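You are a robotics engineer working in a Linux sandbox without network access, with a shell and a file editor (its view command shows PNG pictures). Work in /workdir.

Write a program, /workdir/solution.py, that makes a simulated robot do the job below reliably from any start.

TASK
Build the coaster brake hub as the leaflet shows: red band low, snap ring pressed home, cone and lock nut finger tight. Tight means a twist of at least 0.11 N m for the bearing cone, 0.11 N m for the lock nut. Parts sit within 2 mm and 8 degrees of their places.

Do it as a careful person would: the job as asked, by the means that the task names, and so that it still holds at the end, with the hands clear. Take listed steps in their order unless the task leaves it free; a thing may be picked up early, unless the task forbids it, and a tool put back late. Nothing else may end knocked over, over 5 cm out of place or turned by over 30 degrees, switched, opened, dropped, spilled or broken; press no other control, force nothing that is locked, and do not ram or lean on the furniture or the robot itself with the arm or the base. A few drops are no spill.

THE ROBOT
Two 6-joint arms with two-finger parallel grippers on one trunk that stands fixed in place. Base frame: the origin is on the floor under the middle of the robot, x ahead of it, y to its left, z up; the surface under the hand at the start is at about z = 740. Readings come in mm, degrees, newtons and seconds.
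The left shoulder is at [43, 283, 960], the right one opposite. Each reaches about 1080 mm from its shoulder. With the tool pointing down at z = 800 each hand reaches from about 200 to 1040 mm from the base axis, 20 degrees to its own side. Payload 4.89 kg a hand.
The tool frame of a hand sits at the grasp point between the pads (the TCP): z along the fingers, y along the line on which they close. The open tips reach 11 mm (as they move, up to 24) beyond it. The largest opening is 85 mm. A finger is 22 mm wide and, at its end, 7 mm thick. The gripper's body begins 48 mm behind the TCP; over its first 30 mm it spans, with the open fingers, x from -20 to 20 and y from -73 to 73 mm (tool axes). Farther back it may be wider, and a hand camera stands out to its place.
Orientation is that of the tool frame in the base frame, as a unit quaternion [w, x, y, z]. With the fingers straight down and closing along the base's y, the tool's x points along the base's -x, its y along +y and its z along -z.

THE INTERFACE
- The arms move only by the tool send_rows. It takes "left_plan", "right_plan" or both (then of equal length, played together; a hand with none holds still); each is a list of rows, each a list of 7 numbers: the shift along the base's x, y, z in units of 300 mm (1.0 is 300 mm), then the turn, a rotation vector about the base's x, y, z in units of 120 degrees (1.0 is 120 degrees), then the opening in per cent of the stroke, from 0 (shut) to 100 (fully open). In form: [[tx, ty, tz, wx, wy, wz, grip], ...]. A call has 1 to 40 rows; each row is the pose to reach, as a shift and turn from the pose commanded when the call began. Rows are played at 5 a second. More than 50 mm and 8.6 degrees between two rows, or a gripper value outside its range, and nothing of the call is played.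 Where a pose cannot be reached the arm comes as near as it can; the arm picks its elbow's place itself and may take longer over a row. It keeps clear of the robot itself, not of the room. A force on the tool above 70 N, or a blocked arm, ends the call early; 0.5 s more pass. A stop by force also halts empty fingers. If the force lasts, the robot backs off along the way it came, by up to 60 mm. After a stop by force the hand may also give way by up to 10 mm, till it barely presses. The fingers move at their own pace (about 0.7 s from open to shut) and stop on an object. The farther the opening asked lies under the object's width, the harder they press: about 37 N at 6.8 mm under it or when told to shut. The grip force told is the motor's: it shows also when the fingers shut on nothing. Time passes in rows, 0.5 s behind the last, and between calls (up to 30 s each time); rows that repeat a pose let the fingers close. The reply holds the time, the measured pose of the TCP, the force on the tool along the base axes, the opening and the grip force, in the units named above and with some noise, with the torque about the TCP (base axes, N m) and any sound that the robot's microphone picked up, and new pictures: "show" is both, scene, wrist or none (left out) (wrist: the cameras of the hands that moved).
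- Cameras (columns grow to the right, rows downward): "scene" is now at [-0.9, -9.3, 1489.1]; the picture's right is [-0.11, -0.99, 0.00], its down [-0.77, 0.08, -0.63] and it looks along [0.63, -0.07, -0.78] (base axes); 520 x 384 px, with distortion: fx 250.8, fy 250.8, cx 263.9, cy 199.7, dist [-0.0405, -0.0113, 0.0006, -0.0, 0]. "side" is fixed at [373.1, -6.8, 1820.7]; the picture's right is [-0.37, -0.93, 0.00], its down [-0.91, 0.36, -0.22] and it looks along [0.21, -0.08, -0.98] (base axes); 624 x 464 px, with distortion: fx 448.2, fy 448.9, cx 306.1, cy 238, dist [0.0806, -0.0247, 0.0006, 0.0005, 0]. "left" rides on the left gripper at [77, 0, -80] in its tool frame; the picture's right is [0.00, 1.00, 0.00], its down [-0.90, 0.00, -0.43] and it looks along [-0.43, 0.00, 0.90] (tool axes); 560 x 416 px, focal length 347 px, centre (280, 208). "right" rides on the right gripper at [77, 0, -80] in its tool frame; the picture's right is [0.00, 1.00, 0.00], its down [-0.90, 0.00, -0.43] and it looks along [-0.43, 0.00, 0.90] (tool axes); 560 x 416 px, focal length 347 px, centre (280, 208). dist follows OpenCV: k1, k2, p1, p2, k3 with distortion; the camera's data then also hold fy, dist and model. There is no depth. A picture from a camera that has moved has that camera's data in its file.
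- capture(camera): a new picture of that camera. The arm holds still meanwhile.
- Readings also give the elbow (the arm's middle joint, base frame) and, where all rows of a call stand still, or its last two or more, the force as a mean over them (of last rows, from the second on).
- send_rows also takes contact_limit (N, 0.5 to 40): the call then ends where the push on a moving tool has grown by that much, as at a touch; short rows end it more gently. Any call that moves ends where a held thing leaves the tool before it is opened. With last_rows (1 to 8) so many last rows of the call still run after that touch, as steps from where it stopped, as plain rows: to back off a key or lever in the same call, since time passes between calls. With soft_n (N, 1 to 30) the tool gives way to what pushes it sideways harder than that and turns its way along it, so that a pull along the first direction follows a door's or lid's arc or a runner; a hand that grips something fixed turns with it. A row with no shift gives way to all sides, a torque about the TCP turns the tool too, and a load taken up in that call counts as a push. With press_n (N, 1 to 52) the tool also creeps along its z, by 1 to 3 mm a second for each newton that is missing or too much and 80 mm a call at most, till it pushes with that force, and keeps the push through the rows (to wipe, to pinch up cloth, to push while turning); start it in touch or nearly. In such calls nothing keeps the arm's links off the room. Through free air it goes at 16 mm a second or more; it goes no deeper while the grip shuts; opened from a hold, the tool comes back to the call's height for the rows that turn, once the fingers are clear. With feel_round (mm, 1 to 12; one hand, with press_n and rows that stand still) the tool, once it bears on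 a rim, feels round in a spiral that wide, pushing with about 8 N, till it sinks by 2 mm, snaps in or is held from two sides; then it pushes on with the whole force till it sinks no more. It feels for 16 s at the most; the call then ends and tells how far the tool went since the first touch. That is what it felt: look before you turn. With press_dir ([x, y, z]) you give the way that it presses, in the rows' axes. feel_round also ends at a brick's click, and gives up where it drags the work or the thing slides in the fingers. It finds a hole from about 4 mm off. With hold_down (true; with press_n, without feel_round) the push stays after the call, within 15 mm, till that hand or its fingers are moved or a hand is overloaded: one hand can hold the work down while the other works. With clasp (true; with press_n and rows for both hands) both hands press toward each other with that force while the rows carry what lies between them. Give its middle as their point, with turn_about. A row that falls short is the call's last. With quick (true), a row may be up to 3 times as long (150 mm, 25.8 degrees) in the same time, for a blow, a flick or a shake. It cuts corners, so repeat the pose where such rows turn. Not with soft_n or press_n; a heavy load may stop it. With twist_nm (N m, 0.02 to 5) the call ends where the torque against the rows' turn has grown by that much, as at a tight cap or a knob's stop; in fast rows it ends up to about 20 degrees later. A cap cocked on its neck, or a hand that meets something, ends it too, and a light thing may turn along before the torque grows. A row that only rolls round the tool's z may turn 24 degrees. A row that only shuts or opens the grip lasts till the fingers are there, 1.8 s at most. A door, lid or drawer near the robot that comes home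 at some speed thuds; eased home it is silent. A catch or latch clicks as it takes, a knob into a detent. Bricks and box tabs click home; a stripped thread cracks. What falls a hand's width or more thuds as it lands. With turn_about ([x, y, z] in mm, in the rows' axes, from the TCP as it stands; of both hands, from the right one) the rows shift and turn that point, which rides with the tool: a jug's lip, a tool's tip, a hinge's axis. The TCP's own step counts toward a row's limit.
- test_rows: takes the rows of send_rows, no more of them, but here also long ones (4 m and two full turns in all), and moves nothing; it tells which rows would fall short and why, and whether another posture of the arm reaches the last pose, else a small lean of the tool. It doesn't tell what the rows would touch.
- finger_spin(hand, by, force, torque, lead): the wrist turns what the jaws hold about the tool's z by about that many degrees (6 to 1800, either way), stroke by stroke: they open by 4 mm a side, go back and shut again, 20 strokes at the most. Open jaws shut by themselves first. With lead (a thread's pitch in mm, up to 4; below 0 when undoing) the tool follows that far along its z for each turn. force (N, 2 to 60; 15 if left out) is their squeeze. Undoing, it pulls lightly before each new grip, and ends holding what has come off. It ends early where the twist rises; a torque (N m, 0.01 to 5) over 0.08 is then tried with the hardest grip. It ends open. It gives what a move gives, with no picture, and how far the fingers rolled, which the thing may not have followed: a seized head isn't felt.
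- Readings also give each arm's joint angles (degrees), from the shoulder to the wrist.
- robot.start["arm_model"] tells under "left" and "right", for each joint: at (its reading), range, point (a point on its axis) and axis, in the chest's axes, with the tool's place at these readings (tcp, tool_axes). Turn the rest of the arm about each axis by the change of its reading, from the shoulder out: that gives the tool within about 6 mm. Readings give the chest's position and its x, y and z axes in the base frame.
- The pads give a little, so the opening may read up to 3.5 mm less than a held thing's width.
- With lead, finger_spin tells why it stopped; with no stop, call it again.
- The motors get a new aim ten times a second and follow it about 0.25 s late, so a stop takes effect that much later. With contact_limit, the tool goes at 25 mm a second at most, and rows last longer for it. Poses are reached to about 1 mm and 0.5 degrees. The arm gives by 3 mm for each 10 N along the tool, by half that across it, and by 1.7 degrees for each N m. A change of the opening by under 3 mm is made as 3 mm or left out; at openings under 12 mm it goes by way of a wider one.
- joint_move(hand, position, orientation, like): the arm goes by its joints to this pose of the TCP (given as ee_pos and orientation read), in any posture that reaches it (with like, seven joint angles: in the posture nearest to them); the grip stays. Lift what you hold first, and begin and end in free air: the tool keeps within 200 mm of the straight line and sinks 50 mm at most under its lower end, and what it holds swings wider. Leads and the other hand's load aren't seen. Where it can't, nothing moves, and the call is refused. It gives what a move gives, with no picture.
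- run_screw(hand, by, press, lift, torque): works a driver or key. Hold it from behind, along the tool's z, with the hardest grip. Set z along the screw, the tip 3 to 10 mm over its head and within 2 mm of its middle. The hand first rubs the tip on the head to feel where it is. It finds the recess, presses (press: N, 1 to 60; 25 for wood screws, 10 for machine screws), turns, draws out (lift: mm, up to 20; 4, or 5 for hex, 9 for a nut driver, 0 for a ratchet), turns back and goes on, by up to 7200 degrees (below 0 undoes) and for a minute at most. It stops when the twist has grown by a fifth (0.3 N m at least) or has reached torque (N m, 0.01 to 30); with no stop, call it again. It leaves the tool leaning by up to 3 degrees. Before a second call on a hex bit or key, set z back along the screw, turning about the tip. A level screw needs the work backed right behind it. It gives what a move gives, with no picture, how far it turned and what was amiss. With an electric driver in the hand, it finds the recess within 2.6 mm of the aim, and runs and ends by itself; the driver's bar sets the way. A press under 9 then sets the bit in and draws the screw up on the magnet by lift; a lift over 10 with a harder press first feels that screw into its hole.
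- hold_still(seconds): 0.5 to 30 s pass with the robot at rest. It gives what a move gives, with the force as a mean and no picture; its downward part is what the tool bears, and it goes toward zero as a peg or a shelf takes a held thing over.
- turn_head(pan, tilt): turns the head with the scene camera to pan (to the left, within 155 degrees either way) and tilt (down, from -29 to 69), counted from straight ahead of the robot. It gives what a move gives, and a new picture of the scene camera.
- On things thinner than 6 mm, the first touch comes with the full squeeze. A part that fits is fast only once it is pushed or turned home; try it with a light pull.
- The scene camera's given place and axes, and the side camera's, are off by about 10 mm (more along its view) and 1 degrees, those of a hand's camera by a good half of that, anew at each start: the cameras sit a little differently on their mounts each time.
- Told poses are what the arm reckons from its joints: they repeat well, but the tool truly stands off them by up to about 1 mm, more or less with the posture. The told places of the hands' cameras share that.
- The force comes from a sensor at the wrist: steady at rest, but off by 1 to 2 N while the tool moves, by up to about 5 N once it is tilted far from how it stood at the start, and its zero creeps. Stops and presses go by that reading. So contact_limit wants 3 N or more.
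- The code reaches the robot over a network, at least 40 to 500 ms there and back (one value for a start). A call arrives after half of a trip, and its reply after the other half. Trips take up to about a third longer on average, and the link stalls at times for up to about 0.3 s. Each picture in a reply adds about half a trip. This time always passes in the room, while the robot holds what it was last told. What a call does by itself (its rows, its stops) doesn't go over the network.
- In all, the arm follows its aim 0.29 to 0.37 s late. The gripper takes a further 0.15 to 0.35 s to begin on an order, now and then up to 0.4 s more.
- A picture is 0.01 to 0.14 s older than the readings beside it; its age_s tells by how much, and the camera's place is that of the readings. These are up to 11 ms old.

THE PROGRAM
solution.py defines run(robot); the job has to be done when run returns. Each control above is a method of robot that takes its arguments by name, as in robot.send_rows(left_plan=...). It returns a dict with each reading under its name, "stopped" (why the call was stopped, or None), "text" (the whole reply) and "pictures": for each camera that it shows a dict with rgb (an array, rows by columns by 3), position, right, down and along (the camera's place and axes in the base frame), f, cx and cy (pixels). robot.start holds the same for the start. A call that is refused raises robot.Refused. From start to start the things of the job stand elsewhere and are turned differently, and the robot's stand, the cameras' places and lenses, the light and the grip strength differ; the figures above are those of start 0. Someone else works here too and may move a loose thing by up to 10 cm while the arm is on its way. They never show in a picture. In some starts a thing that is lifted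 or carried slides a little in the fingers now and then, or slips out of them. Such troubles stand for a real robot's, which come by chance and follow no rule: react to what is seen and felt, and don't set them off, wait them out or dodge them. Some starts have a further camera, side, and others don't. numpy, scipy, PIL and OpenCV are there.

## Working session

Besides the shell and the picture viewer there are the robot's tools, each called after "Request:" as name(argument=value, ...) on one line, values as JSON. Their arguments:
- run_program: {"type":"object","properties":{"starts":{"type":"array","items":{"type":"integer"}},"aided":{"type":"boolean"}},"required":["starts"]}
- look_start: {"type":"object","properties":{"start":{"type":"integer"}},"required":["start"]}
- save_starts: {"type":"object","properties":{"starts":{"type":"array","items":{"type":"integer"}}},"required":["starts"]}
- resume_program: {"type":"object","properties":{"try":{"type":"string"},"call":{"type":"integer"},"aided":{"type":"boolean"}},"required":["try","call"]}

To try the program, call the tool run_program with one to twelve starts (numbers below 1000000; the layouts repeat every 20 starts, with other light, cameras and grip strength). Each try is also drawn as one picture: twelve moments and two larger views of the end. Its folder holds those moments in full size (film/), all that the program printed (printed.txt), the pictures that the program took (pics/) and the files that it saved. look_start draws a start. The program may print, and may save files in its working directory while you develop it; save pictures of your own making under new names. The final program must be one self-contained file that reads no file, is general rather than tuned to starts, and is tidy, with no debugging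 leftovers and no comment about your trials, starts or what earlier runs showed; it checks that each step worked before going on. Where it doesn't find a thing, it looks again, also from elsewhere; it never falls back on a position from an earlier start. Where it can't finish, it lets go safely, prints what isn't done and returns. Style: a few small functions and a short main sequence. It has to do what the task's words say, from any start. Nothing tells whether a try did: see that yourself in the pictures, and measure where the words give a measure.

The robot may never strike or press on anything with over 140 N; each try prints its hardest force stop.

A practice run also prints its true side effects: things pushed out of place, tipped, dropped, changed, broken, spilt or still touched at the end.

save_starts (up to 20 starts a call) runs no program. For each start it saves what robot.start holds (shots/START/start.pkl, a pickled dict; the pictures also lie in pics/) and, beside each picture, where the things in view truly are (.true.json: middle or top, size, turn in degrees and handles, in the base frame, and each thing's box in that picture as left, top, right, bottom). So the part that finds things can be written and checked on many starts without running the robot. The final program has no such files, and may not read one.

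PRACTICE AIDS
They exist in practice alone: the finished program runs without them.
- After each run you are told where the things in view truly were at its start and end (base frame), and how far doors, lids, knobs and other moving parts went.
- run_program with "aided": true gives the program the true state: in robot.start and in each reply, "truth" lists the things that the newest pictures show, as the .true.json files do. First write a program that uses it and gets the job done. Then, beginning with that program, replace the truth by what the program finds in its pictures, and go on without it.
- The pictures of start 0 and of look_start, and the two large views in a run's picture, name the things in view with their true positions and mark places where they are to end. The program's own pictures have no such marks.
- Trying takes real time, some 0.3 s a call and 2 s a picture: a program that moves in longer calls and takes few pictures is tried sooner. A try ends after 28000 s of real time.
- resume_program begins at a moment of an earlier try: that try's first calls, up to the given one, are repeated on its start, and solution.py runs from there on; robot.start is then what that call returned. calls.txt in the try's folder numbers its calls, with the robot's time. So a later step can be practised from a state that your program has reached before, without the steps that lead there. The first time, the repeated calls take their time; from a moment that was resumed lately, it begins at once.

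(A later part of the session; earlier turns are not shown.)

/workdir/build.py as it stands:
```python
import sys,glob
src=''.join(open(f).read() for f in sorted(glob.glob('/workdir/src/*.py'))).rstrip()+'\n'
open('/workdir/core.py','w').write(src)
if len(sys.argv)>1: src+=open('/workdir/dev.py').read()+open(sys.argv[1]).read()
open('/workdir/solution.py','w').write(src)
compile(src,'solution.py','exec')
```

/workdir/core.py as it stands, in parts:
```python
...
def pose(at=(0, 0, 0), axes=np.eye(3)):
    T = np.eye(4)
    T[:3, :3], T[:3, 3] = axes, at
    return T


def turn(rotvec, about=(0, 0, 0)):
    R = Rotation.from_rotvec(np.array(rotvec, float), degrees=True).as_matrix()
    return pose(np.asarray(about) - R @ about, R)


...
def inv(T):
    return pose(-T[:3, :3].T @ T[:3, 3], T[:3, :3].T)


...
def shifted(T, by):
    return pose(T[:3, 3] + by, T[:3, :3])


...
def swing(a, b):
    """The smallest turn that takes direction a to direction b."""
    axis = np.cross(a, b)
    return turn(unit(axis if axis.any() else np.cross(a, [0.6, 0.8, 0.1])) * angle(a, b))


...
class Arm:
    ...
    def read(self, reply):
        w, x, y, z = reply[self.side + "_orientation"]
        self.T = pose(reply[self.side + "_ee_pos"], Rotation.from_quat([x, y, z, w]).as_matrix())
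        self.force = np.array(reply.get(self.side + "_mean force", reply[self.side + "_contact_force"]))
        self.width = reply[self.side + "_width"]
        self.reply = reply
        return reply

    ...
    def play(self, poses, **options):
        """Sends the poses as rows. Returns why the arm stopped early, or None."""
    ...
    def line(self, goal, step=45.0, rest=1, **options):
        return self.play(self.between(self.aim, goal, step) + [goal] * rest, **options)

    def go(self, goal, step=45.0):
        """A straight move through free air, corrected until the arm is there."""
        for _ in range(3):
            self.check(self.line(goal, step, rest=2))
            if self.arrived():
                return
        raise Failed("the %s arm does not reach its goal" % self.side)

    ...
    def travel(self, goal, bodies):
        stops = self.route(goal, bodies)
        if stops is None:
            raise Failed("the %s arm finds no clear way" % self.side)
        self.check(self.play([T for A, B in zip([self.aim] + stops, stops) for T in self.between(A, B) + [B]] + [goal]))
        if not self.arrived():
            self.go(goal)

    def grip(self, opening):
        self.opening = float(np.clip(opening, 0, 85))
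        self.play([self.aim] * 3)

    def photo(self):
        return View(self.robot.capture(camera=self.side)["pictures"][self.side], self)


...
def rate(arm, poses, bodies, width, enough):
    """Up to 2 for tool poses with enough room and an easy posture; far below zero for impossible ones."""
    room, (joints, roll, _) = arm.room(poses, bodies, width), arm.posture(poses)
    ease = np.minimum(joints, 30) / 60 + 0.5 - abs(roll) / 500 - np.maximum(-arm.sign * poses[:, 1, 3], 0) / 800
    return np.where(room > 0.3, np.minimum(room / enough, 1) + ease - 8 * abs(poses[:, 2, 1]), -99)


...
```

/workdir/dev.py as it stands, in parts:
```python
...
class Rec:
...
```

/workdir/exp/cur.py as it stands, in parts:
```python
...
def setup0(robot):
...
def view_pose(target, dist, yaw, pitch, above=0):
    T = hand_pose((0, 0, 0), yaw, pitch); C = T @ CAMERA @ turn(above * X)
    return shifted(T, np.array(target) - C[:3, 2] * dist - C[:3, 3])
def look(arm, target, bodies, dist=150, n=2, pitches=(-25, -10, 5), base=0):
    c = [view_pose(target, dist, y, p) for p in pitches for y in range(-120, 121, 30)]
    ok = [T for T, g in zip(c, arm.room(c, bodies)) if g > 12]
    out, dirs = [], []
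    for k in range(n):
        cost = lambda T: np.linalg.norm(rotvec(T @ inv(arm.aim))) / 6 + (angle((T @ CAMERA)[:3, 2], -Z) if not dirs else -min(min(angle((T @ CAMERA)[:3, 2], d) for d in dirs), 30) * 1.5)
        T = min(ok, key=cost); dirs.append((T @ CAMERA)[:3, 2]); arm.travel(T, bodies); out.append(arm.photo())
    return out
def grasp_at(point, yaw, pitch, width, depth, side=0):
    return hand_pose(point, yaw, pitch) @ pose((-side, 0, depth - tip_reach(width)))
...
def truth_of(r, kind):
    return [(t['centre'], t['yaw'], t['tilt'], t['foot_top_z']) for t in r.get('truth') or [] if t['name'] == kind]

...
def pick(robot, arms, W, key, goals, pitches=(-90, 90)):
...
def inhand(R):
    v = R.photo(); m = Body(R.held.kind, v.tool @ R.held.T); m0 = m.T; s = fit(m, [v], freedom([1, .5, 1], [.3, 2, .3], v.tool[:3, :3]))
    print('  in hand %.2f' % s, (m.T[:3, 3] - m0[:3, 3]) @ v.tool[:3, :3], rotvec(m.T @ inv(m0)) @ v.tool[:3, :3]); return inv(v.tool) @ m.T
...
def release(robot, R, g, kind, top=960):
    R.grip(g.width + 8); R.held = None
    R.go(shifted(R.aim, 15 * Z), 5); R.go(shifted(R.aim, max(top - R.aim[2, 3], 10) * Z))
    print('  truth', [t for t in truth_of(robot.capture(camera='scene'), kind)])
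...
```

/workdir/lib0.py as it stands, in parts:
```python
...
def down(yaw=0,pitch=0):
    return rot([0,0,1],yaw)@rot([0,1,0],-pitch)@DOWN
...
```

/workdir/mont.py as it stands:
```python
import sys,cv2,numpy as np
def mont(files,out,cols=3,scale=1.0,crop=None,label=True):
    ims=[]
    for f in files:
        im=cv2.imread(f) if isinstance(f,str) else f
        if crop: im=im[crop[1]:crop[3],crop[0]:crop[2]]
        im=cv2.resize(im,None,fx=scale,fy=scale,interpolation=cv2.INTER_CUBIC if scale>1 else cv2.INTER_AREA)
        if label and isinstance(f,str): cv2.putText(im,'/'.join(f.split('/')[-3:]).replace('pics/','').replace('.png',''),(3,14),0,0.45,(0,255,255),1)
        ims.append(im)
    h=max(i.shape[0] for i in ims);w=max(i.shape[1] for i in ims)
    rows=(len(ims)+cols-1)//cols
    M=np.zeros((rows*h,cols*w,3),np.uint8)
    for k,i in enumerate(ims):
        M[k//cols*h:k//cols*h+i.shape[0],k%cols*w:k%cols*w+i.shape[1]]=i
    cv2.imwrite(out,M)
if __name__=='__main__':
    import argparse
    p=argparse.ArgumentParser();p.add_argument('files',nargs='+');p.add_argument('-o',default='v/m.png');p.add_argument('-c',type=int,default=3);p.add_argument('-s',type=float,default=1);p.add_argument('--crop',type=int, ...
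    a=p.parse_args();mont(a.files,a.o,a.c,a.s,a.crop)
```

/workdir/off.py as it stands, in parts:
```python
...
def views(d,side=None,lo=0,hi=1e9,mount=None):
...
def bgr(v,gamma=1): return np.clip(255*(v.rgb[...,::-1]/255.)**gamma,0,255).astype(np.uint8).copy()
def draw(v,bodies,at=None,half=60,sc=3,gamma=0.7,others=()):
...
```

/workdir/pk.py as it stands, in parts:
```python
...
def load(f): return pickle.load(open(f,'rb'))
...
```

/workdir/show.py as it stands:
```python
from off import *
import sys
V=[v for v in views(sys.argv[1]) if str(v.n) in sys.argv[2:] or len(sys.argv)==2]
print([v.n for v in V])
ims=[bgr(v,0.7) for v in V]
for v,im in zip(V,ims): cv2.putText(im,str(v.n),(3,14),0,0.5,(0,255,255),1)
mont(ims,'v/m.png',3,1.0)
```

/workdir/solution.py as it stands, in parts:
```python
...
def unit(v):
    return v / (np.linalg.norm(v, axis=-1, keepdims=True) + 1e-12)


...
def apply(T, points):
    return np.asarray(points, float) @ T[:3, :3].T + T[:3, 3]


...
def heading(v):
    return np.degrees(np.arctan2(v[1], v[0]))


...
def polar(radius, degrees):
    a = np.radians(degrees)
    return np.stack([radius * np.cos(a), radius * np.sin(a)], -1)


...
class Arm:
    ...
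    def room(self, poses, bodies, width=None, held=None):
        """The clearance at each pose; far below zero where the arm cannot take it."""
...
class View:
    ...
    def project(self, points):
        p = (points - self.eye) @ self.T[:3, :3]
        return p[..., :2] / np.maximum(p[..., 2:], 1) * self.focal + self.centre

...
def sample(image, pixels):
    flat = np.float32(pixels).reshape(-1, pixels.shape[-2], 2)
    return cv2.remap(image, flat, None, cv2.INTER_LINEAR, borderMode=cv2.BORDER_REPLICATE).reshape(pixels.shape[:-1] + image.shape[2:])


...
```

Request:
resume_program(try="011_start0", call=134)

```text
start 0: the program ran to its end; ended at 396 s after 88 calls; force stops 0; side effects: none; picture: runs/013_start0/film.png
truly, at the start (base frame, mm): large dust cover middle [503.0, 60.0, 764.0], turned -88.0 degrees; large ball ring middle [499.0, 150.0, 765.0], turned -88.0 degrees; clutch spring middle [462.0, -23.0, 747.0], turned 69.0 degrees; brake shoe middle [674.0, -195.0, 753.0], turned 10.0 degrees; brake shoe middle [780.0, -304.0, 753.0], turned 52.0 degrees; clutch cone middle [755.0, -73.0, 752.0], turned -117.0 degrees; hub shell middle [734.0, -491.0, 775.0], turned -154.0 degrees; large ball ring middle [669.0, 151.0, 765.0], turned -88.0 degrees; driver middle [596.0, -217.0, 760.0], turned -105.0 degrees; small dust cover middle [586.0, 238.0, 763.0], turned -88.0 degrees; hub sprocket middle [598.0, 63.0, 765.0], turned -88.0 degrees; small ball ring middle [589.0, 153.0, 764.0], turned -88.0 degrees; snap ring middle [496.0, 235.0, 764.0], turned -88.0 degrees; bearing cone middle [745.0, -369.0, 745.0], turned -168.0 degrees; lock nut middle [495.0, -512.0, 762.0], turned -83.0 degrees; ring board middle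 [582.0, 150.0, 753.0], turned -88.0 degrees
truly, at the end (base frame, mm): large dust cover middle [551.0, -160.0, 776.0], turned -27.0 degrees; large ball ring middle [550.0, -160.0, 781.0], turned -44.0 degrees; clutch spring middle [550.0, -161.0, 803.0], turned 136.0 degrees; brake shoe middle [674.0, -195.0, 753.0], turned 10.0 degrees; brake shoe middle [541.0, -160.0, 798.0], turned 89.0 degrees; clutch cone middle [755.0, -73.0, 752.0], turned -117.0 degrees; hub shell middle [734.0, -491.0, 775.0], turned -154.0 degrees; large ball ring middle [669.0, 151.0, 765.0], turned -88.0 degrees; driver middle [596.0, -217.0, 760.0], turned -105.0 degrees; small dust cover middle [586.0, 238.0, 763.0], turned -88.0 degrees; hub sprocket middle [598.0, 63.0, 765.0], turned -88.0 degrees; small ball ring middle [589.0, 153.0, 764.0], turned -88.0 degrees; snap ring middle [496.0, 235.0, 764.0], turned -88.0 degrees; bearing cone middle [745.0, -369.0, 745.0], turned -168.0 degrees; lock nut middle [495.0, -512.0, 762.0], turned -83.0 degrees; hub parts board middle [573.0, -437.0, 754.0], turned -83.0 degrees
left [ 5.14 -0.31 -0.59 -0.15 -0.08 -0.15]
right [-3.08  2.64 12.99  0.05  0.44  0.08]
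steps [-0.3  0.8  0.7  0.8  0.7  0.7  0.8  0.7  0.7  0.7  0.8 -0.3 -0.3 -0.3]
steps [ 0.1  0.   0.1  0.1  0.1  0.1  0.1  0.1  0.1  0.1  0.1  0.1 -0.9 -0.8]
fast [[ 0.03 -0.18  0.17  0.39  0.31  0.07]
 [-0.24 -0.03 -0.43 -0.26 -0.87 -0.61]
 [ 0.1  -0.1  -0.2  -0.1  -0.1   0.1 ]]
slow [[-0.21  0.04  0.17  0.2   0.34  0.26]
 [-0.77 -0.45 -0.28 -0.15 -0.55 -0.49]
 [ 0.2  -0.1   0.3  -0.1  -0.1  -0.2 ]]
guard [[ 0.17  0.11  0.43  0.62  0.13  0.25]
 [-0.27 -0.46 -0.7  -0.28 -0.74 -0.12]
 [ 0.2  -0.1  -0.1   0.   -0.3   0.3 ]]
down [[ 0.35  0.05  0.05  0.35  0.25  0.05  0.15  0.35  0.25 -0.15]
 [-0.02 -0.12 -0.12 -0.22 -0.22 -0.32 -0.32 -0.52 -0.12 -0.22]
 [-0.1   0.1   0.1  -0.3   0.1   0.2   0.1   0.    0.   -0.1 ]]
dither [[-0.02  0.01  0.07  0.28  0.19  0.14  0.27  0.7 ]
 [-0.2  -0.32 -0.36 -0.53 -0.82 -0.36 -0.83 -0.11]
 [-0.1   0.1   0.1   0.    0.2  -0.3  -0.2  -0.1 ]]
```

```bash
cd /workdir
cat >> exp/common.py <<'E'
def aligned(R, held, goal):
    """tool pose that puts the held part upright on the goal"""
    T = goal @ inv(R.held.T); P = T @ held
    T = swing(P[:3, 2], Z) @ T
    return shifted(T, goal[:3, 3] - (T @ held)[:3, 3])
def settle(arm, goal, tol=0.35):
    for k in range(6):
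        e = arm.T[:3, 3] - goal[:3, 3]
        if np.linalg.norm(e[:2]) < tol: break
        arm.line(shifted(arm.aim, -0.7 * e * [1, 1, 0]), rest=1)
    print('  settle', k, arm.T[:3, 3] - goal[:3, 3])
def lower(R, goal, stops=(), tol=1.2, press=4):
    for h in (*stops, 0):
        if h and R.T[2, 3] - goal[2, 3] < h: continue
        for spiral in (1.5, 3, 0):
            r = R.line(shifted(R.aim, -(R.aim[2, 3] - goal[2, 3] - h + (0 if h else 1)) * Z), 4, contact_limit=8)
            print('  down', h, bool(r), R.T[:3, 3] - goal[:3, 3], R.force)
            if R.T[2, 3] - goal[2, 3] - h < tol or not spiral: break
            r = R.play([R.aim] * 2, press_n=press, feel_round=spiral, press_dir=[0, 0, -1])
            print('  feel', str(r)[30:80], R.T[:3, 3] - goal[:3, 3], R.force)
            if R.T[2, 3] - goal[2, 3] - h < tol: break
        if h: settle(R, goal)
E
cat > exp/m3.py <<'E'
def run(robot):
    robot = Rec(robot); L, R, W = setup0(robot)
    A = W['fix'].T = pose([550.6, -161.0, 740]) @ turn(90 * Z)
    for key, z, y in (('ldc', 34, 0), ('lbr', 38, 0), ('spring', 56, 0), ('shoe', 45, 90), ('shoe2', 45, -90), ('cl', 67, 0)): W[key].T = A @ pose((0, 0, z)) @ turn(y * Z)
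    R.opening = 40
    c = np.array([A @ grasp_at((0, 0, 60), y, p, 33, 5, np.sign(p) * 4) for y in (0, 180) for p in (28, -28)])
    r = rate(R, c, list(W.values()), 46, 2); print(r); T = c[r.argmax()]
    R.grip(46); R.travel(shifted(T, 30 * Z), list(W.values())); R.go(T, 6); R.grip(31); print('squeeze', R.width, R.force); R.photo(); R.grip(46); R.go(shifted(T, 150 * Z))
    tr = robot.capture(camera='scene'); print(truth_of(tr, 'brake shoe'), truth_of(tr, 'clutch cone'))
    for key, seat, lift, stops in (('shell', 39, 0, (36,)), ('lbr2', 103, 8, ()), ('driver', 82, 0, (76, 12))):
        b = W[key]; rest = [v for k, v in W.items() if k != key]
        if key != 'lbr2': look(R, b.middle, list(W.values()), 150, 2, (45,))
        goals = [A @ pose((0, 0, seat + lift)) @ turn(y * Z) for y in range(0, 360, 15)]
        g, goal = pick(robot, [R], W, key, goals); goal = shifted(goal, -lift * Z)
        R.travel(shifted(goal @ inv(R.held.T), (162 - seat) * Z), rest)
        tool = aligned(R, inhand(R), goal)
        R.go(shifted(tool, (160 - seat) * Z), 5)
        if key == 'driver': settle(R, tool)
        lower(R, tool, stops)
        inhand(R)
        release(robot, R, g, b.kind); b.T = goal
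        V = look(R, A[:3, 3] + 100 * Z, list(W.values()), 170, 2, (-10, 20, 35))
E
cat exp/common.py exp/m3.py > exp/cur.py; python3 build.py exp/cur.py
```

```text
(no output)
```

Request:
resume_program(try="012_start0", call=188, aided=true)

```text
start 0: the program crashed; ended at 381 s after 8 calls; force stops 0; side effects: none; picture: runs/014_start0/film.png
truly, at the start (base frame, mm): large dust cover middle [503.0, 60.0, 764.0], turned -88.0 degrees; large ball ring middle [499.0, 150.0, 765.0], turned -88.0 degrees; clutch spring middle [462.0, -23.0, 747.0], turned 69.0 degrees; brake shoe middle [674.0, -195.0, 753.0], turned 10.0 degrees; brake shoe middle [780.0, -304.0, 753.0], turned 52.0 degrees; clutch cone middle [755.0, -73.0, 752.0], turned -117.0 degrees; hub shell middle [734.0, -491.0, 775.0], turned -154.0 degrees; large ball ring middle [669.0, 151.0, 765.0], turned -88.0 degrees; driver middle [596.0, -217.0, 760.0], turned -105.0 degrees; small dust cover middle [586.0, 238.0, 763.0], turned -88.0 degrees; hub sprocket middle [598.0, 63.0, 765.0], turned -88.0 degrees; small ball ring middle [589.0, 153.0, 764.0], turned -88.0 degrees; snap ring middle [496.0, 235.0, 764.0], turned -88.0 degrees; bearing cone middle [745.0, -369.0, 745.0], turned -168.0 degrees; lock nut middle [495.0, -512.0, 762.0], turned -83.0 degrees; ring board middle [582.0, 150.0, 753.0], turned -88.0 degrees
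truly, at the end (base frame, mm): large dust cover middle [551.0, -160.0, 776.0], turned -27.0 degrees; large ball ring middle [550.0, -160.0, 781.0], turned -44.0 degrees; clutch spring middle [551.0, -159.0, 803.0], turned 154.0 degrees; brake shoe middle [559.0, -160.0, 798.0], turned -89.0 degrees; brake shoe middle [541.0, -160.0, 798.0], turned 91.0 degrees; clutch cone middle [550.0, -160.0, 819.0], turned -73.0 degrees; hub shell middle [734.0, -491.0, 775.0], turned -154.0 degrees; large ball ring middle [669.0, 151.0, 765.0], turned -88.0 degrees; driver middle [596.0, -217.0, 760.0], turned -105.0 degrees; small dust cover middle [586.0, 238.0, 763.0], turned -88.0 degrees; hub sprocket middle [598.0, 63.0, 765.0], turned -88.0 degrees; small ball ring middle [589.0, 153.0, 764.0], turned -88.0 degrees; snap ring middle [496.0, 235.0, 764.0], turned -88.0 degrees; bearing cone middle [745.0, -369.0, 745.0], turned -168.0 degrees; lock nut middle [495.0, -512.0, 762.0], turned -83.0 degrees; hub parts board middle [573.0, -437.0, 754.0], turned -83.0 degrees
left [ 5.14 -0.31 -0.59 -0.15 -0.08 -0.15]
right [-3.08  2.64 12.99  0.05  0.44  0.08]
[1.82 1.88 1.76 1.82]
squeeze 31.6 [ 1.14 -0.43 -0.12]
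[([559.0, -160.0, 798.0], -89.0, 0, [785.0, 811.0]), ([541.0, -160.0, 798.0], 91.0, 0, [785.0, 811.0])] [([550.0, -160.0, 819.0], -73.0, 0, [807.0, 831.0])]
Traceback (most recent call last):
  File "solution.py", line 774, in run
    if key != 'lbr2': look(R, b.middle, list(W.values()), 150, 2, (45,))
                      ~~~~^^^^^^^^^^^^^^^^^^^^^^^^^^^^^^^^^^^^^^^^^^^^^^
  File "solution.py", line 683, in look
    T = min(ok, key=cost); dirs.append((T @ CAMERA)[:3, 2]); arm.travel(T, bodies); out.append(arm.photo())
ValueError: min() iterable argument is empty
```

```bash
cd /workdir && python3 - <<'E'
s=open('exp/m3.py').read()
a=s.index("    c = np.array([A @"); b=s.index("    for key, seat, lift")
s=s[:a]+s[b:]
s=s.replace("150, 2, (45,))","150, 2, (45, 35, 25))").replace("R.opening = 40","R.opening = 46")
open('exp/m3.py','w').write(s)
s=open('exp/common.py').read()
s=s.replace("if g > 12]","if g > 8]")
open('exp/common.py','w').write(s)
E
cat exp/common.py exp/m3.py > exp/cur.py; python3 build.py exp/cur.py; tail -1 runs/014_start0/calls.txt
```

```text
196 380.7 s capture
```

Request:
resume_program(try="014_start0", call=196, aided=true)

```text
start 0: the program crashed; ended at 381 s after 0 calls; force stops 0; side effects: none; picture: runs/015_start0/film.png
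truly, at the start (base frame, mm): large dust cover middle [503.0, 60.0, 764.0], turned -88.0 degrees; large ball ring middle [499.0, 150.0, 765.0], turned -88.0 degrees; clutch spring middle [462.0, -23.0, 747.0], turned 69.0 degrees; brake shoe middle [674.0, -195.0, 753.0], turned 10.0 degrees; brake shoe middle [780.0, -304.0, 753.0], turned 52.0 degrees; clutch cone middle [755.0, -73.0, 752.0], turned -117.0 degrees; hub shell middle [734.0, -491.0, 775.0], turned -154.0 degrees; large ball ring middle [669.0, 151.0, 765.0], turned -88.0 degrees; driver middle [596.0, -217.0, 760.0], turned -105.0 degrees; small dust cover middle [586.0, 238.0, 763.0], turned -88.0 degrees; hub sprocket middle [598.0, 63.0, 765.0], turned -88.0 degrees; small ball ring middle [589.0, 153.0, 764.0], turned -88.0 degrees; snap ring middle [496.0, 235.0, 764.0], turned -88.0 degrees; bearing cone middle [745.0, -369.0, 745.0], turned -168.0 degrees; lock nut middle [495.0, -512.0, 762.0], turned -83.0 degrees; ring board middle [582.0, 150.0, 753.0], turned -88.0 degrees
truly, at the end (base frame, mm): large dust cover middle [551.0, -160.0, 776.0], turned -27.0 degrees; large ball ring middle [550.0, -160.0, 781.0], turned -44.0 degrees; clutch spring middle [551.0, -159.0, 803.0], turned 154.0 degrees; brake shoe middle [559.0, -160.0, 798.0], turned -89.0 degrees; brake shoe middle [541.0, -160.0, 798.0], turned 91.0 degrees; clutch cone middle [550.0, -160.0, 819.0], turned -73.0 degrees; hub shell middle [734.0, -491.0, 775.0], turned -154.0 degrees; large ball ring middle [669.0, 151.0, 765.0], turned -88.0 degrees; driver middle [596.0, -217.0, 760.0], turned -105.0 degrees; small dust cover middle [586.0, 238.0, 763.0], turned -88.0 degrees; hub sprocket middle [598.0,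 63.0, 765.0], turned -88.0 degrees; small ball ring middle [589.0, 153.0, 764.0], turned -88.0 degrees; snap ring middle [496.0, 235.0, 764.0], turned -88.0 degrees; bearing cone middle [745.0, -369.0, 745.0], turned -168.0 degrees; lock nut middle [495.0, -512.0, 762.0], turned -83.0 degrees; hub parts board middle [573.0, -437.0, 754.0], turned -83.0 degrees
left [ 5.14 -0.31 -0.59 -0.15 -0.08 -0.15]
right [-3.08  2.64 12.99  0.05  0.44  0.08]
Traceback (most recent call last):
  File "solution.py", line 770, in run
    if key != 'lbr2': look(R, b.middle, list(W.values()), 150, 2, (45, 35, 25))
                      ~~~~^^^^^^^^^^^^^^^^^^^^^^^^^^^^^^^^^^^^^^^^^^^^^^^^^^^^^
  File "solution.py", line 683, in look
    T = min(ok, key=cost); dirs.append((T @ CAMERA)[:3, 2]); arm.travel(T, bodies); out.append(arm.photo())
ValueError: min() iterable argument is empty
```

```bash
cd /workdir && python3 - <<'E'
s=open('exp/common.py').read()
s=s.replace('''    c = [view_pose(target, dist, y, p) for p in pitches for y in range(-120, 121, 30)]
    ok = [T for T, g in zip(c, arm.room(c, bodies)) if g > 8]
''','''    for d in (dist, dist + 20, dist + 45, dist + 80):
        c = [view_pose(target, d, y, p) for p in pitches for y in range(-120, 121, 30)]
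        ok = [T for T, g in zip(c, arm.room(c, bodies)) if g > 8]
        if len(ok) > 3: break
''')
open('exp/common.py','w').write(s)
E
cat > fake.py <<'E'
"""kinematic stand-in: catches crashes before a real try"""
import sys,pickle,os,numpy as np,runpy
from scipy.spatial.transform import Rotation as Rt
class Fake:
    class Refused(Exception): pass
    def __init__(s):
        s.start=pickle.load(open('/workdir/shots/0/start.pkl','rb')); s.r=dict(s.start); s.r['text']=''; s.r['stopped']=None; s.r['truth']=[]
    def rot(s,side): w,x,y,z=s.r[side+'_orientation']; return Rt.from_quat([x,y,z,w])
    def send_rows(s,**k):
        for side in ('left','right'):
            if side+'_plan' in k:
                P=np.array(k[side+'_plan']); D=np.diff(np.r_[np.zeros((1,7)),P],axis=0)
                assert len(P)<=40 and np.linalg.norm(D[:,:3],axis=1).max()*300<=50
                r=P[-1]; s.r[side+'_ee_pos']=list(np.array(s.r[side+'_ee_pos'])+300*r[:3]); x,y,z,w=(Rt.from_rotvec(r[3:6]*120,degrees=True)*s.rot(side)).as_quat()
                s.r[side+'_orientation']=[w,x,y,z]; s.r[side+'_width']=r[6]*.85
        return dict(s.r)
    def capture(s,camera):
        if camera not in ('left','right'): return dict(s.r,pictures={camera:s.start['pictures']['scene']})
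        R=s.rot(camera).as_matrix(); C=R@np.array([[0,1,0],[-.9025,0,-.4307],[-.4307,0,.9025]]).T
        return dict(s.r,pictures={camera:dict(rgb=np.full((416,560,3),100,np.uint8),f=347.,cx=280,cy=208,position=s.r[camera+'_ee_pos']+R@[77,0,-80],right=C[:,0],down=C[:,1],along=C[:,2])})
    def __getattr__(s,n): return lambda **k: dict(s.r)
os.makedirs('/tmp/fake',exist_ok=True); os.chdir('/tmp/fake')
runpy.run_path('/workdir/solution.py')['run'](Fake())
E
cat exp/common.py exp/m3.py > exp/cur.py; python3 build.py exp/cur.py; python3 fake.py 2>&1 | grep -v "down\|settle\|truth\|in hand" | tail
```

```text
right [-3.08  2.64 12.99  0.05  0.44  0.08]
shell fit 0.00 [ 734. -491.  740.] 0.0
  plan 0 [ 0.    0.   84.14] -15.000000000000002 15.000000000000002
  width 0.0 held [ 0.    0.   84.14] [0. 0. 0.]
lbr2 fit 0.00 [669. 151. 762.] 0.0
  plan 0 [-4.    0.   23.55] 29.999999999999996 14.999999999999986
  width 0.0 held [-4.    0.   23.55] [0. 0. 0.]
driver fit 0.00 [ 596. -217.  740.] 13.999999999999998
  plan 0 [ 0.    0.   54.78] -16.000000000000032 14.999999999999941
  width 0.0 held [ 0.    0.   54.78] [0. 0. 0.]
```

Request:
resume_program(try="014_start0", call=196, aided=true)

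```text
start 0: the program ran to its end; ended at 556 s after 94 calls; force stops 3, the hardest at 70 N; side effects: none; picture: runs/016_start0/film.png
truly, at the start (base frame, mm): large dust cover middle [503.0, 60.0, 764.0], turned -88.0 degrees; large ball ring middle [499.0, 150.0, 765.0], turned -88.0 degrees; clutch spring middle [462.0, -23.0, 747.0], turned 69.0 degrees; brake shoe middle [674.0, -195.0, 753.0], turned 10.0 degrees; brake shoe middle [780.0, -304.0, 753.0], turned 52.0 degrees; clutch cone middle [755.0, -73.0, 752.0], turned -117.0 degrees; hub shell middle [734.0, -491.0, 775.0], turned -154.0 degrees; large ball ring middle [669.0, 151.0, 765.0], turned -88.0 degrees; driver middle [596.0, -217.0, 760.0], turned -105.0 degrees; small dust cover middle [586.0, 238.0, 763.0], turned -88.0 degrees; hub sprocket middle [598.0, 63.0, 765.0], turned -88.0 degrees; small ball ring middle [589.0, 153.0, 764.0], turned -88.0 degrees; snap ring middle [496.0, 235.0, 764.0], turned -88.0 degrees; bearing cone middle [745.0, -369.0, 745.0], turned -168.0 degrees; lock nut middle [495.0, -512.0, 762.0], turned -83.0 degrees; ring board middle [582.0, 150.0, 753.0], turned -88.0 degrees
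truly, at the end (base frame, mm): large dust cover middle [551.0, -160.0, 776.0], turned -27.0 degrees; hub shell middle [551.0, -159.0, 813.0], turned -123.0 degrees; large ball ring middle [551.0, -160.0, 847.0], turned -102.0 degrees; driver middle [550.0, -160.0, 844.0], turned -75.0 degrees; small dust cover middle [586.0, 238.0, 763.0], turned -88.0 degrees; hub sprocket middle [598.0, 63.0, 765.0], turned -88.0 degrees; small ball ring middle [589.0, 153.0, 764.0], turned -88.0 degrees; snap ring middle [496.0, 235.0, 764.0], turned -88.0 degrees; bearing cone middle [745.0, -369.0, 745.0], turned -168.0 degrees; lock nut middle [495.0, -512.0, 762.0], turned -83.0 degrees; hub parts board middle [573.0, -437.0, 754.0], turned -83.0 degrees; ring board middle [582.0, 150.0, 753.0], turned -88.0 degrees; leaflet middle [912.0, -120.0, 873.0], turned -91.0 degrees
left [ 5.14 -0.31 -0.59 -0.15 -0.08 -0.15]
right [-3.08  2.64 12.99  0.05  0.44  0.08]
shell fit 0.43 [ 734.45 -492.78  740.69] -0.5671290339730305
  plan 0 [ 0.    0.   84.14] -15.567129033833794 14.999999999999998
  width 46.8 held [ 0.08 -0.36 84.11] [-0.37  0.36  0.25]
  in hand 0.37 [ 1.52 -0.   -0.61] [ 0.03 -0.29  0.  ]
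  down 36 False [ 0.31  0.02 35.7 ] [-0.5 -0.1 -2.1]
  settle 0 [ 0.31  0.02 35.7 ]
  down 0 False [0.21 0.22 0.5 ] [-1.2 -0.4  2.9]
  in hand 0.40 [ 2.54  0.07 -0.95] [-0.01  0.48 -0.  ]
  truth [([551.0, -160.0, 813.0], -124.0, 0, [778.0, 848.0])]
lbr2 fit 0.65 [669.36 149.9  761.66] 4.180374531503085
  plan 0 [-4.    0.   23.55] 34.180374531501315 14.99999999999999
  width 40.0 held [-3.17 -0.26 23.65] [-0.45  0.04  0.29]
  in hand 0.73 [-0.88 -0.24 -0.55] [ 0.01  0.21 -0.  ]
  down 0 True [0.31 0.79 6.63] [-0.9  0.   1.3]
  feel  the force on the tool passed its limit at 70 N (t [1.91 0.29 4.63] [-1.12  0.11  5.34]
  down 0 True [ 1.91 -0.01  4.73] [-0.7  0.1 -0.5]
  feel  the force on the tool passed its limit at 70 N (t [ 2.41 -0.31  6.73] [-2.92 -0.58  8.73]
  down 0 True [2.01 0.09 4.73] [-0.2  0.   0.8]
  in hand 0.47 [-0.14 -0.23  0.01] [-0.01 -0.76 -0.  ]
  truth [([552.0, -160.0, 849.0], -105.0, 7, [843.0, 856.0])]
driver fit 0.54 [ 596.58 -218.25  739.54] 14.70958863349778
  plan 0 [ 0.    0.   54.78] -15.290411366496775 14.999999999999952
  width 34.0 held [-0.57  0.27 54.46] [-0.61  0.09  0.14]
  in hand 0.44 [ 0.43 -0.47  0.26] [-0.06 -0.28 -0.01]
  settle 5 [ 0.28 -0.01 77.79]
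  down 76 False [ 0.18  0.09 75.39] [-0.4 -0.1 -1.1]
  settle 0 [ 0.18  0.09 75.39]
  down 12 False [ 0.28  0.19 11.59] [-0.6  0.  -1. ]
  settle 0 [ 0.28  0.19 11.59]
  down 0 False [0.78 0.59 0.79] [-0.7  0.6  3.1]
  in hand 0.43 [ 0.59 -0.5   0.1 ] [-0.04 -0.09 -0.01]
  truth [([550.0, -160.0, 844.0], -75.0, 0, [823.0, 864.0])]
```

```bash
cd /workdir && grep -n "feel_round\|stopped" runs/016_start0/log.txt | cut -c1-520; python3 - <<'E'
from off import *
V=views('runs/016_start0'); print([v.n for v in V])
A=np.array([550.6,-161,0])
ims=[]
for v in V:
    C=[np.array(c,float) for c in ((734.4,-492.8,775),(596.6,-218.2,760),(550.6,-161,835))]
    c=min(C,key=lambda c:np.linalg.norm(c-v.eye-140*v.T[:3,2]))
    if np.linalg.norm(c-v.eye-140*v.T[:3,2])<90:
        im=draw(v,[],at=c,half=95,sc=1.75,gamma=0.6); cv2.putText(im,str(v.n),(3,14),0,0.5,(0,255,255),1); ims.append(im)
mont(ims,'v/m.png',5)
E
```

```text
44:44 71 467.1 send_rows {'right_plan': 16, 'contact_limit': 8} [546.7, -160.8, 872.7] 39.6 [-0.9, 0.0, 1.3] [-0.01, -0.06, -0.01] stops so far: 1, the hardest at 70 N | stopped in row 16 (right hand): the force on the tool passed its limit at 70 N (the readings are from after the stop); the commanded pose is now the measured one
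45:45 75 468.8 send_rows {'right_plan': 2, 'press_n': 4, 'feel_round': 1.5, 'press_dir': [0, 0, -1]} [548.3, -161.3, 870.7] 39.6 [-1.1, -0.4, 3.6] [-0.08, -0.05, 0.0] the right tool went since the first touch: [0.6, -0.8, 0.2] | stops so far: 2, the hardest at 70 N | stopped in row 2 (right hand): the force on the tool passed its limit at 70 N (the readings are from after the stop); the commanded pose is now the measured one
46:46 79 470.2 send_rows {'right_plan': 3, 'contact_limit': 8} [548.3, -161.6, 870.8] 40.0 [-0.7, 0.1, -0.5] [-0.01, -0.09, 0.01] stops so far: 2, the hardest at 70 N | stopped in row 3 (right hand): the force on the tool changed by as much as was asked; the commanded pose now lies on the row's line, as far along as the tool got
47:47 81 471.2 send_rows {'right_plan': 2, 'press_n': 4, 'feel_round': 3, 'press_dir': [0, 0, -1]} [548.8, -161.9, 872.8] 40.0 [0.5, -0.1, 0.9] [0.0, 0.0, 0.01] stops so far: 3, the hardest at 70 N | stopped in row 2 (right hand): the force on the tool passed its limit at 70 N (the readings are from after the stop); the commanded pose is now the measured one
48:48 85 473.1 send_rows {'right_plan': 3, 'contact_limit': 8} [548.4, -161.5, 870.8] 40.0 [-0.2, 0.0, 0.8] [0.0, -0.04, 0.01] stops so far: 3, the hardest at 70 N | stopped in row 3 (right hand): the force on the tool changed by as much as was asked; the commanded pose now lies on the row's line, as far along as the tool got
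[2, 4, 6, 8, 14, 17, 21, 27, 29, 31, 33, 39, 42, 49, 55, 58, 60, 62, 64, 66, 72, 75, 86, 92, 94]
```

View /workdir/v/m.png

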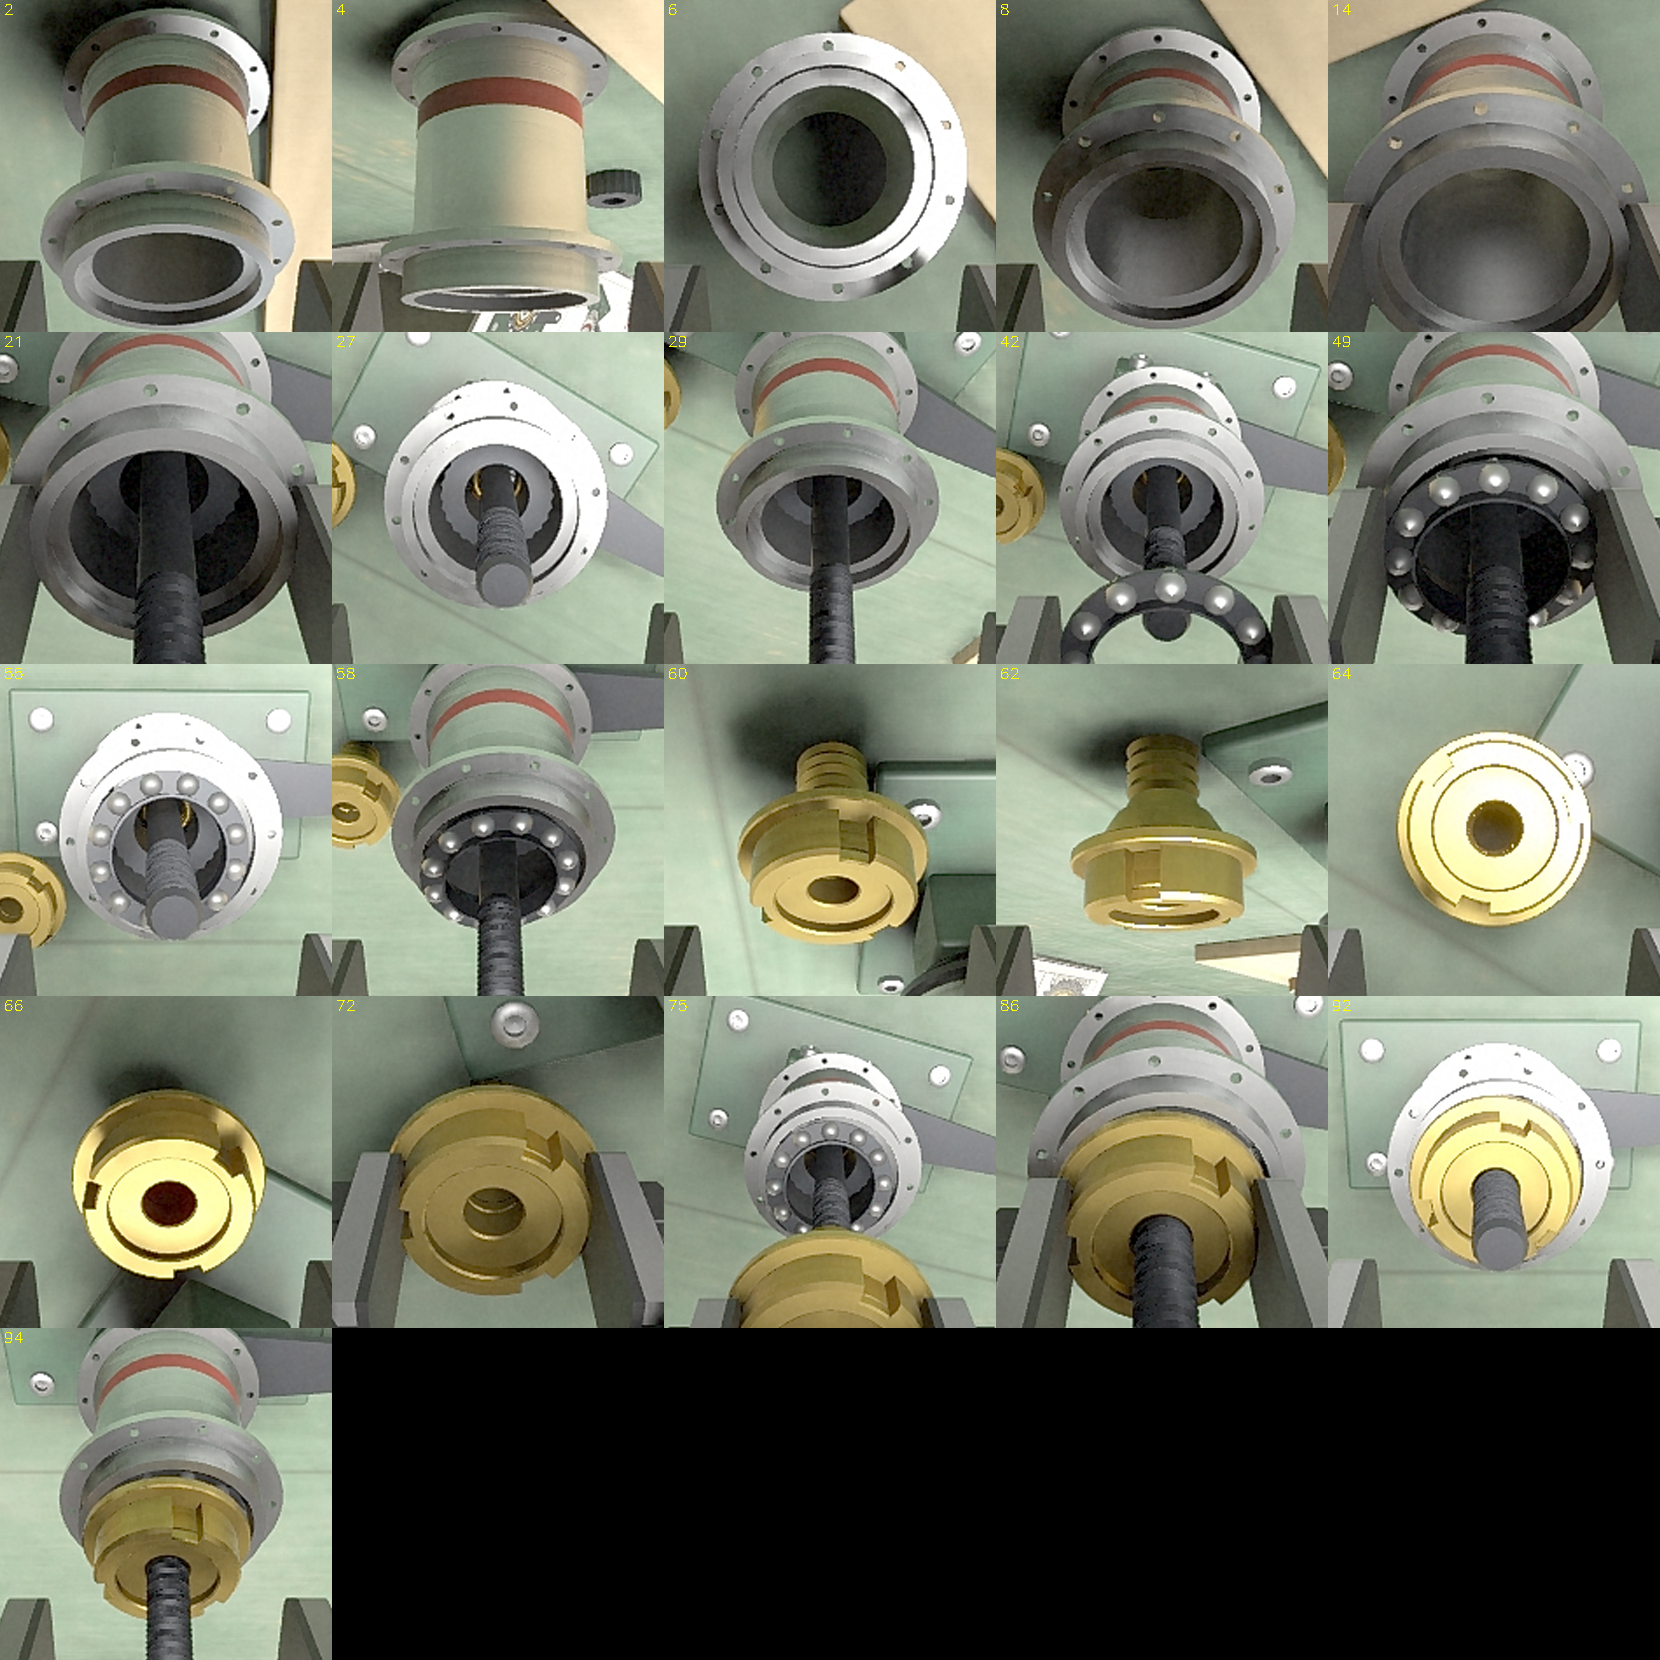

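```bash
cd /workdir
cat > prof.py <<'E'
from off import *
def heat(V,T,R=32,z0=-2,z1=74,sc=12):
    r=np.arange(0,R,1/sc); z=np.arange(z1,z0,-1/sc); rr,zz=np.meshgrid(r,z); outs=[]
    for half in (0,180):
        S=[]
        for v in V:
            g=v.smooth/(cv2.GaussianBlur(v.smooth.mean(2),(0,0),4)[...,None]+30); gx=cv2.Sobel(g,-1,1,0)/8; gy=cv2.Sobel(g,-1,0,1)/8
            a0=heading(apply(inv(T),v.eye))+half; s=0; A=np.linspace(-75,75,15)
            for a in A:
                d=np.r_[polar(1,a0+a),0]; P=apply(T,rr[...,None]*d+zz[...,None]*Z); u=v.project(P); t=unit(v.project(P+0.2*T[:3,:3]@np.cross(Z,d))-u)
                s=s+np.minimum(np.linalg.norm(sample(gx,u)*t[...,1:]-sample(gy,u)*t[...,:1],axis=-1),0.15)
            S.append(s/len(A))
        m=np.mean(np.sqrt(S),0)**2; im=cv2.applyColorMap(np.uint8(np.clip(m/np.percentile(m,99.9)*255,0,255)),cv2.COLORMAP_INFERNO)
        for k in range(0,R,5): cv2.line(im,(k*sc,0),(k*sc,im.shape[0]),(90,90,0),1); cv2.putText(im,str(k),(k*sc+2,10),0,0.4,(255,255,0),1)
        for k in range(0,int(z1),5): y=int((z1-k)*sc); cv2.line(im,(0,y),(im.shape[1],y),(90,90,0),1); cv2.putText(im,str(k),(2,y-2),0,0.4,(255,255,0),1)
        outs.append(im)
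    return np.hstack(outs)
def side(v,T,R=32,z0=-2,z1=74,sc=12):
    e=apply(inv(T),v.eye); d=np.cross(Z,unit(e*[1,1,0])); rr,zz=np.meshgrid(np.arange(-R,R,1/sc),np.arange(z1,z0,-1/sc))
    im=np.uint8(sample(np.float32(bgr(v,0.6)),v.project(apply(T,rr[...,None]*d+zz[...,None]*Z))))
    for k in range(-R//5*5,R,5): x=(k+R)*sc; cv2.line(im,(x,0),(x,im.shape[0]),(200,200,0),1); cv2.putText(im,str(k),(x+2,10),0,0.4,(255,255,0),1)
    for k in range(0,int(z1),5): y=int((z1-k)*sc); cv2.line(im,(0,y),(im.shape[1],y),(200,200,0),1); cv2.putText(im,str(k),(2,y-2),0,0.4,(255,255,0),1)
    return im
E
python3 - <<'E'
from prof import *
V={v.n:v for v in views('runs/016_start0')}
T=pose([734.45,-492.7,740]); a=heat([V[n] for n in (2,4,6,8)],T); b=side(V[4],T)
cv2.imwrite('v/m.png',np.hstack([a,b]))
T=pose([596.55,-218.25,740]); a=heat([V[n] for n in (60,62,64,66)],T,22,-2,44,18); b=side(V[62],T,22,-2,44,18)
cv2.imwrite('v/m2.png',np.hstack([a,b]))
E
```

```text
(no output)
```

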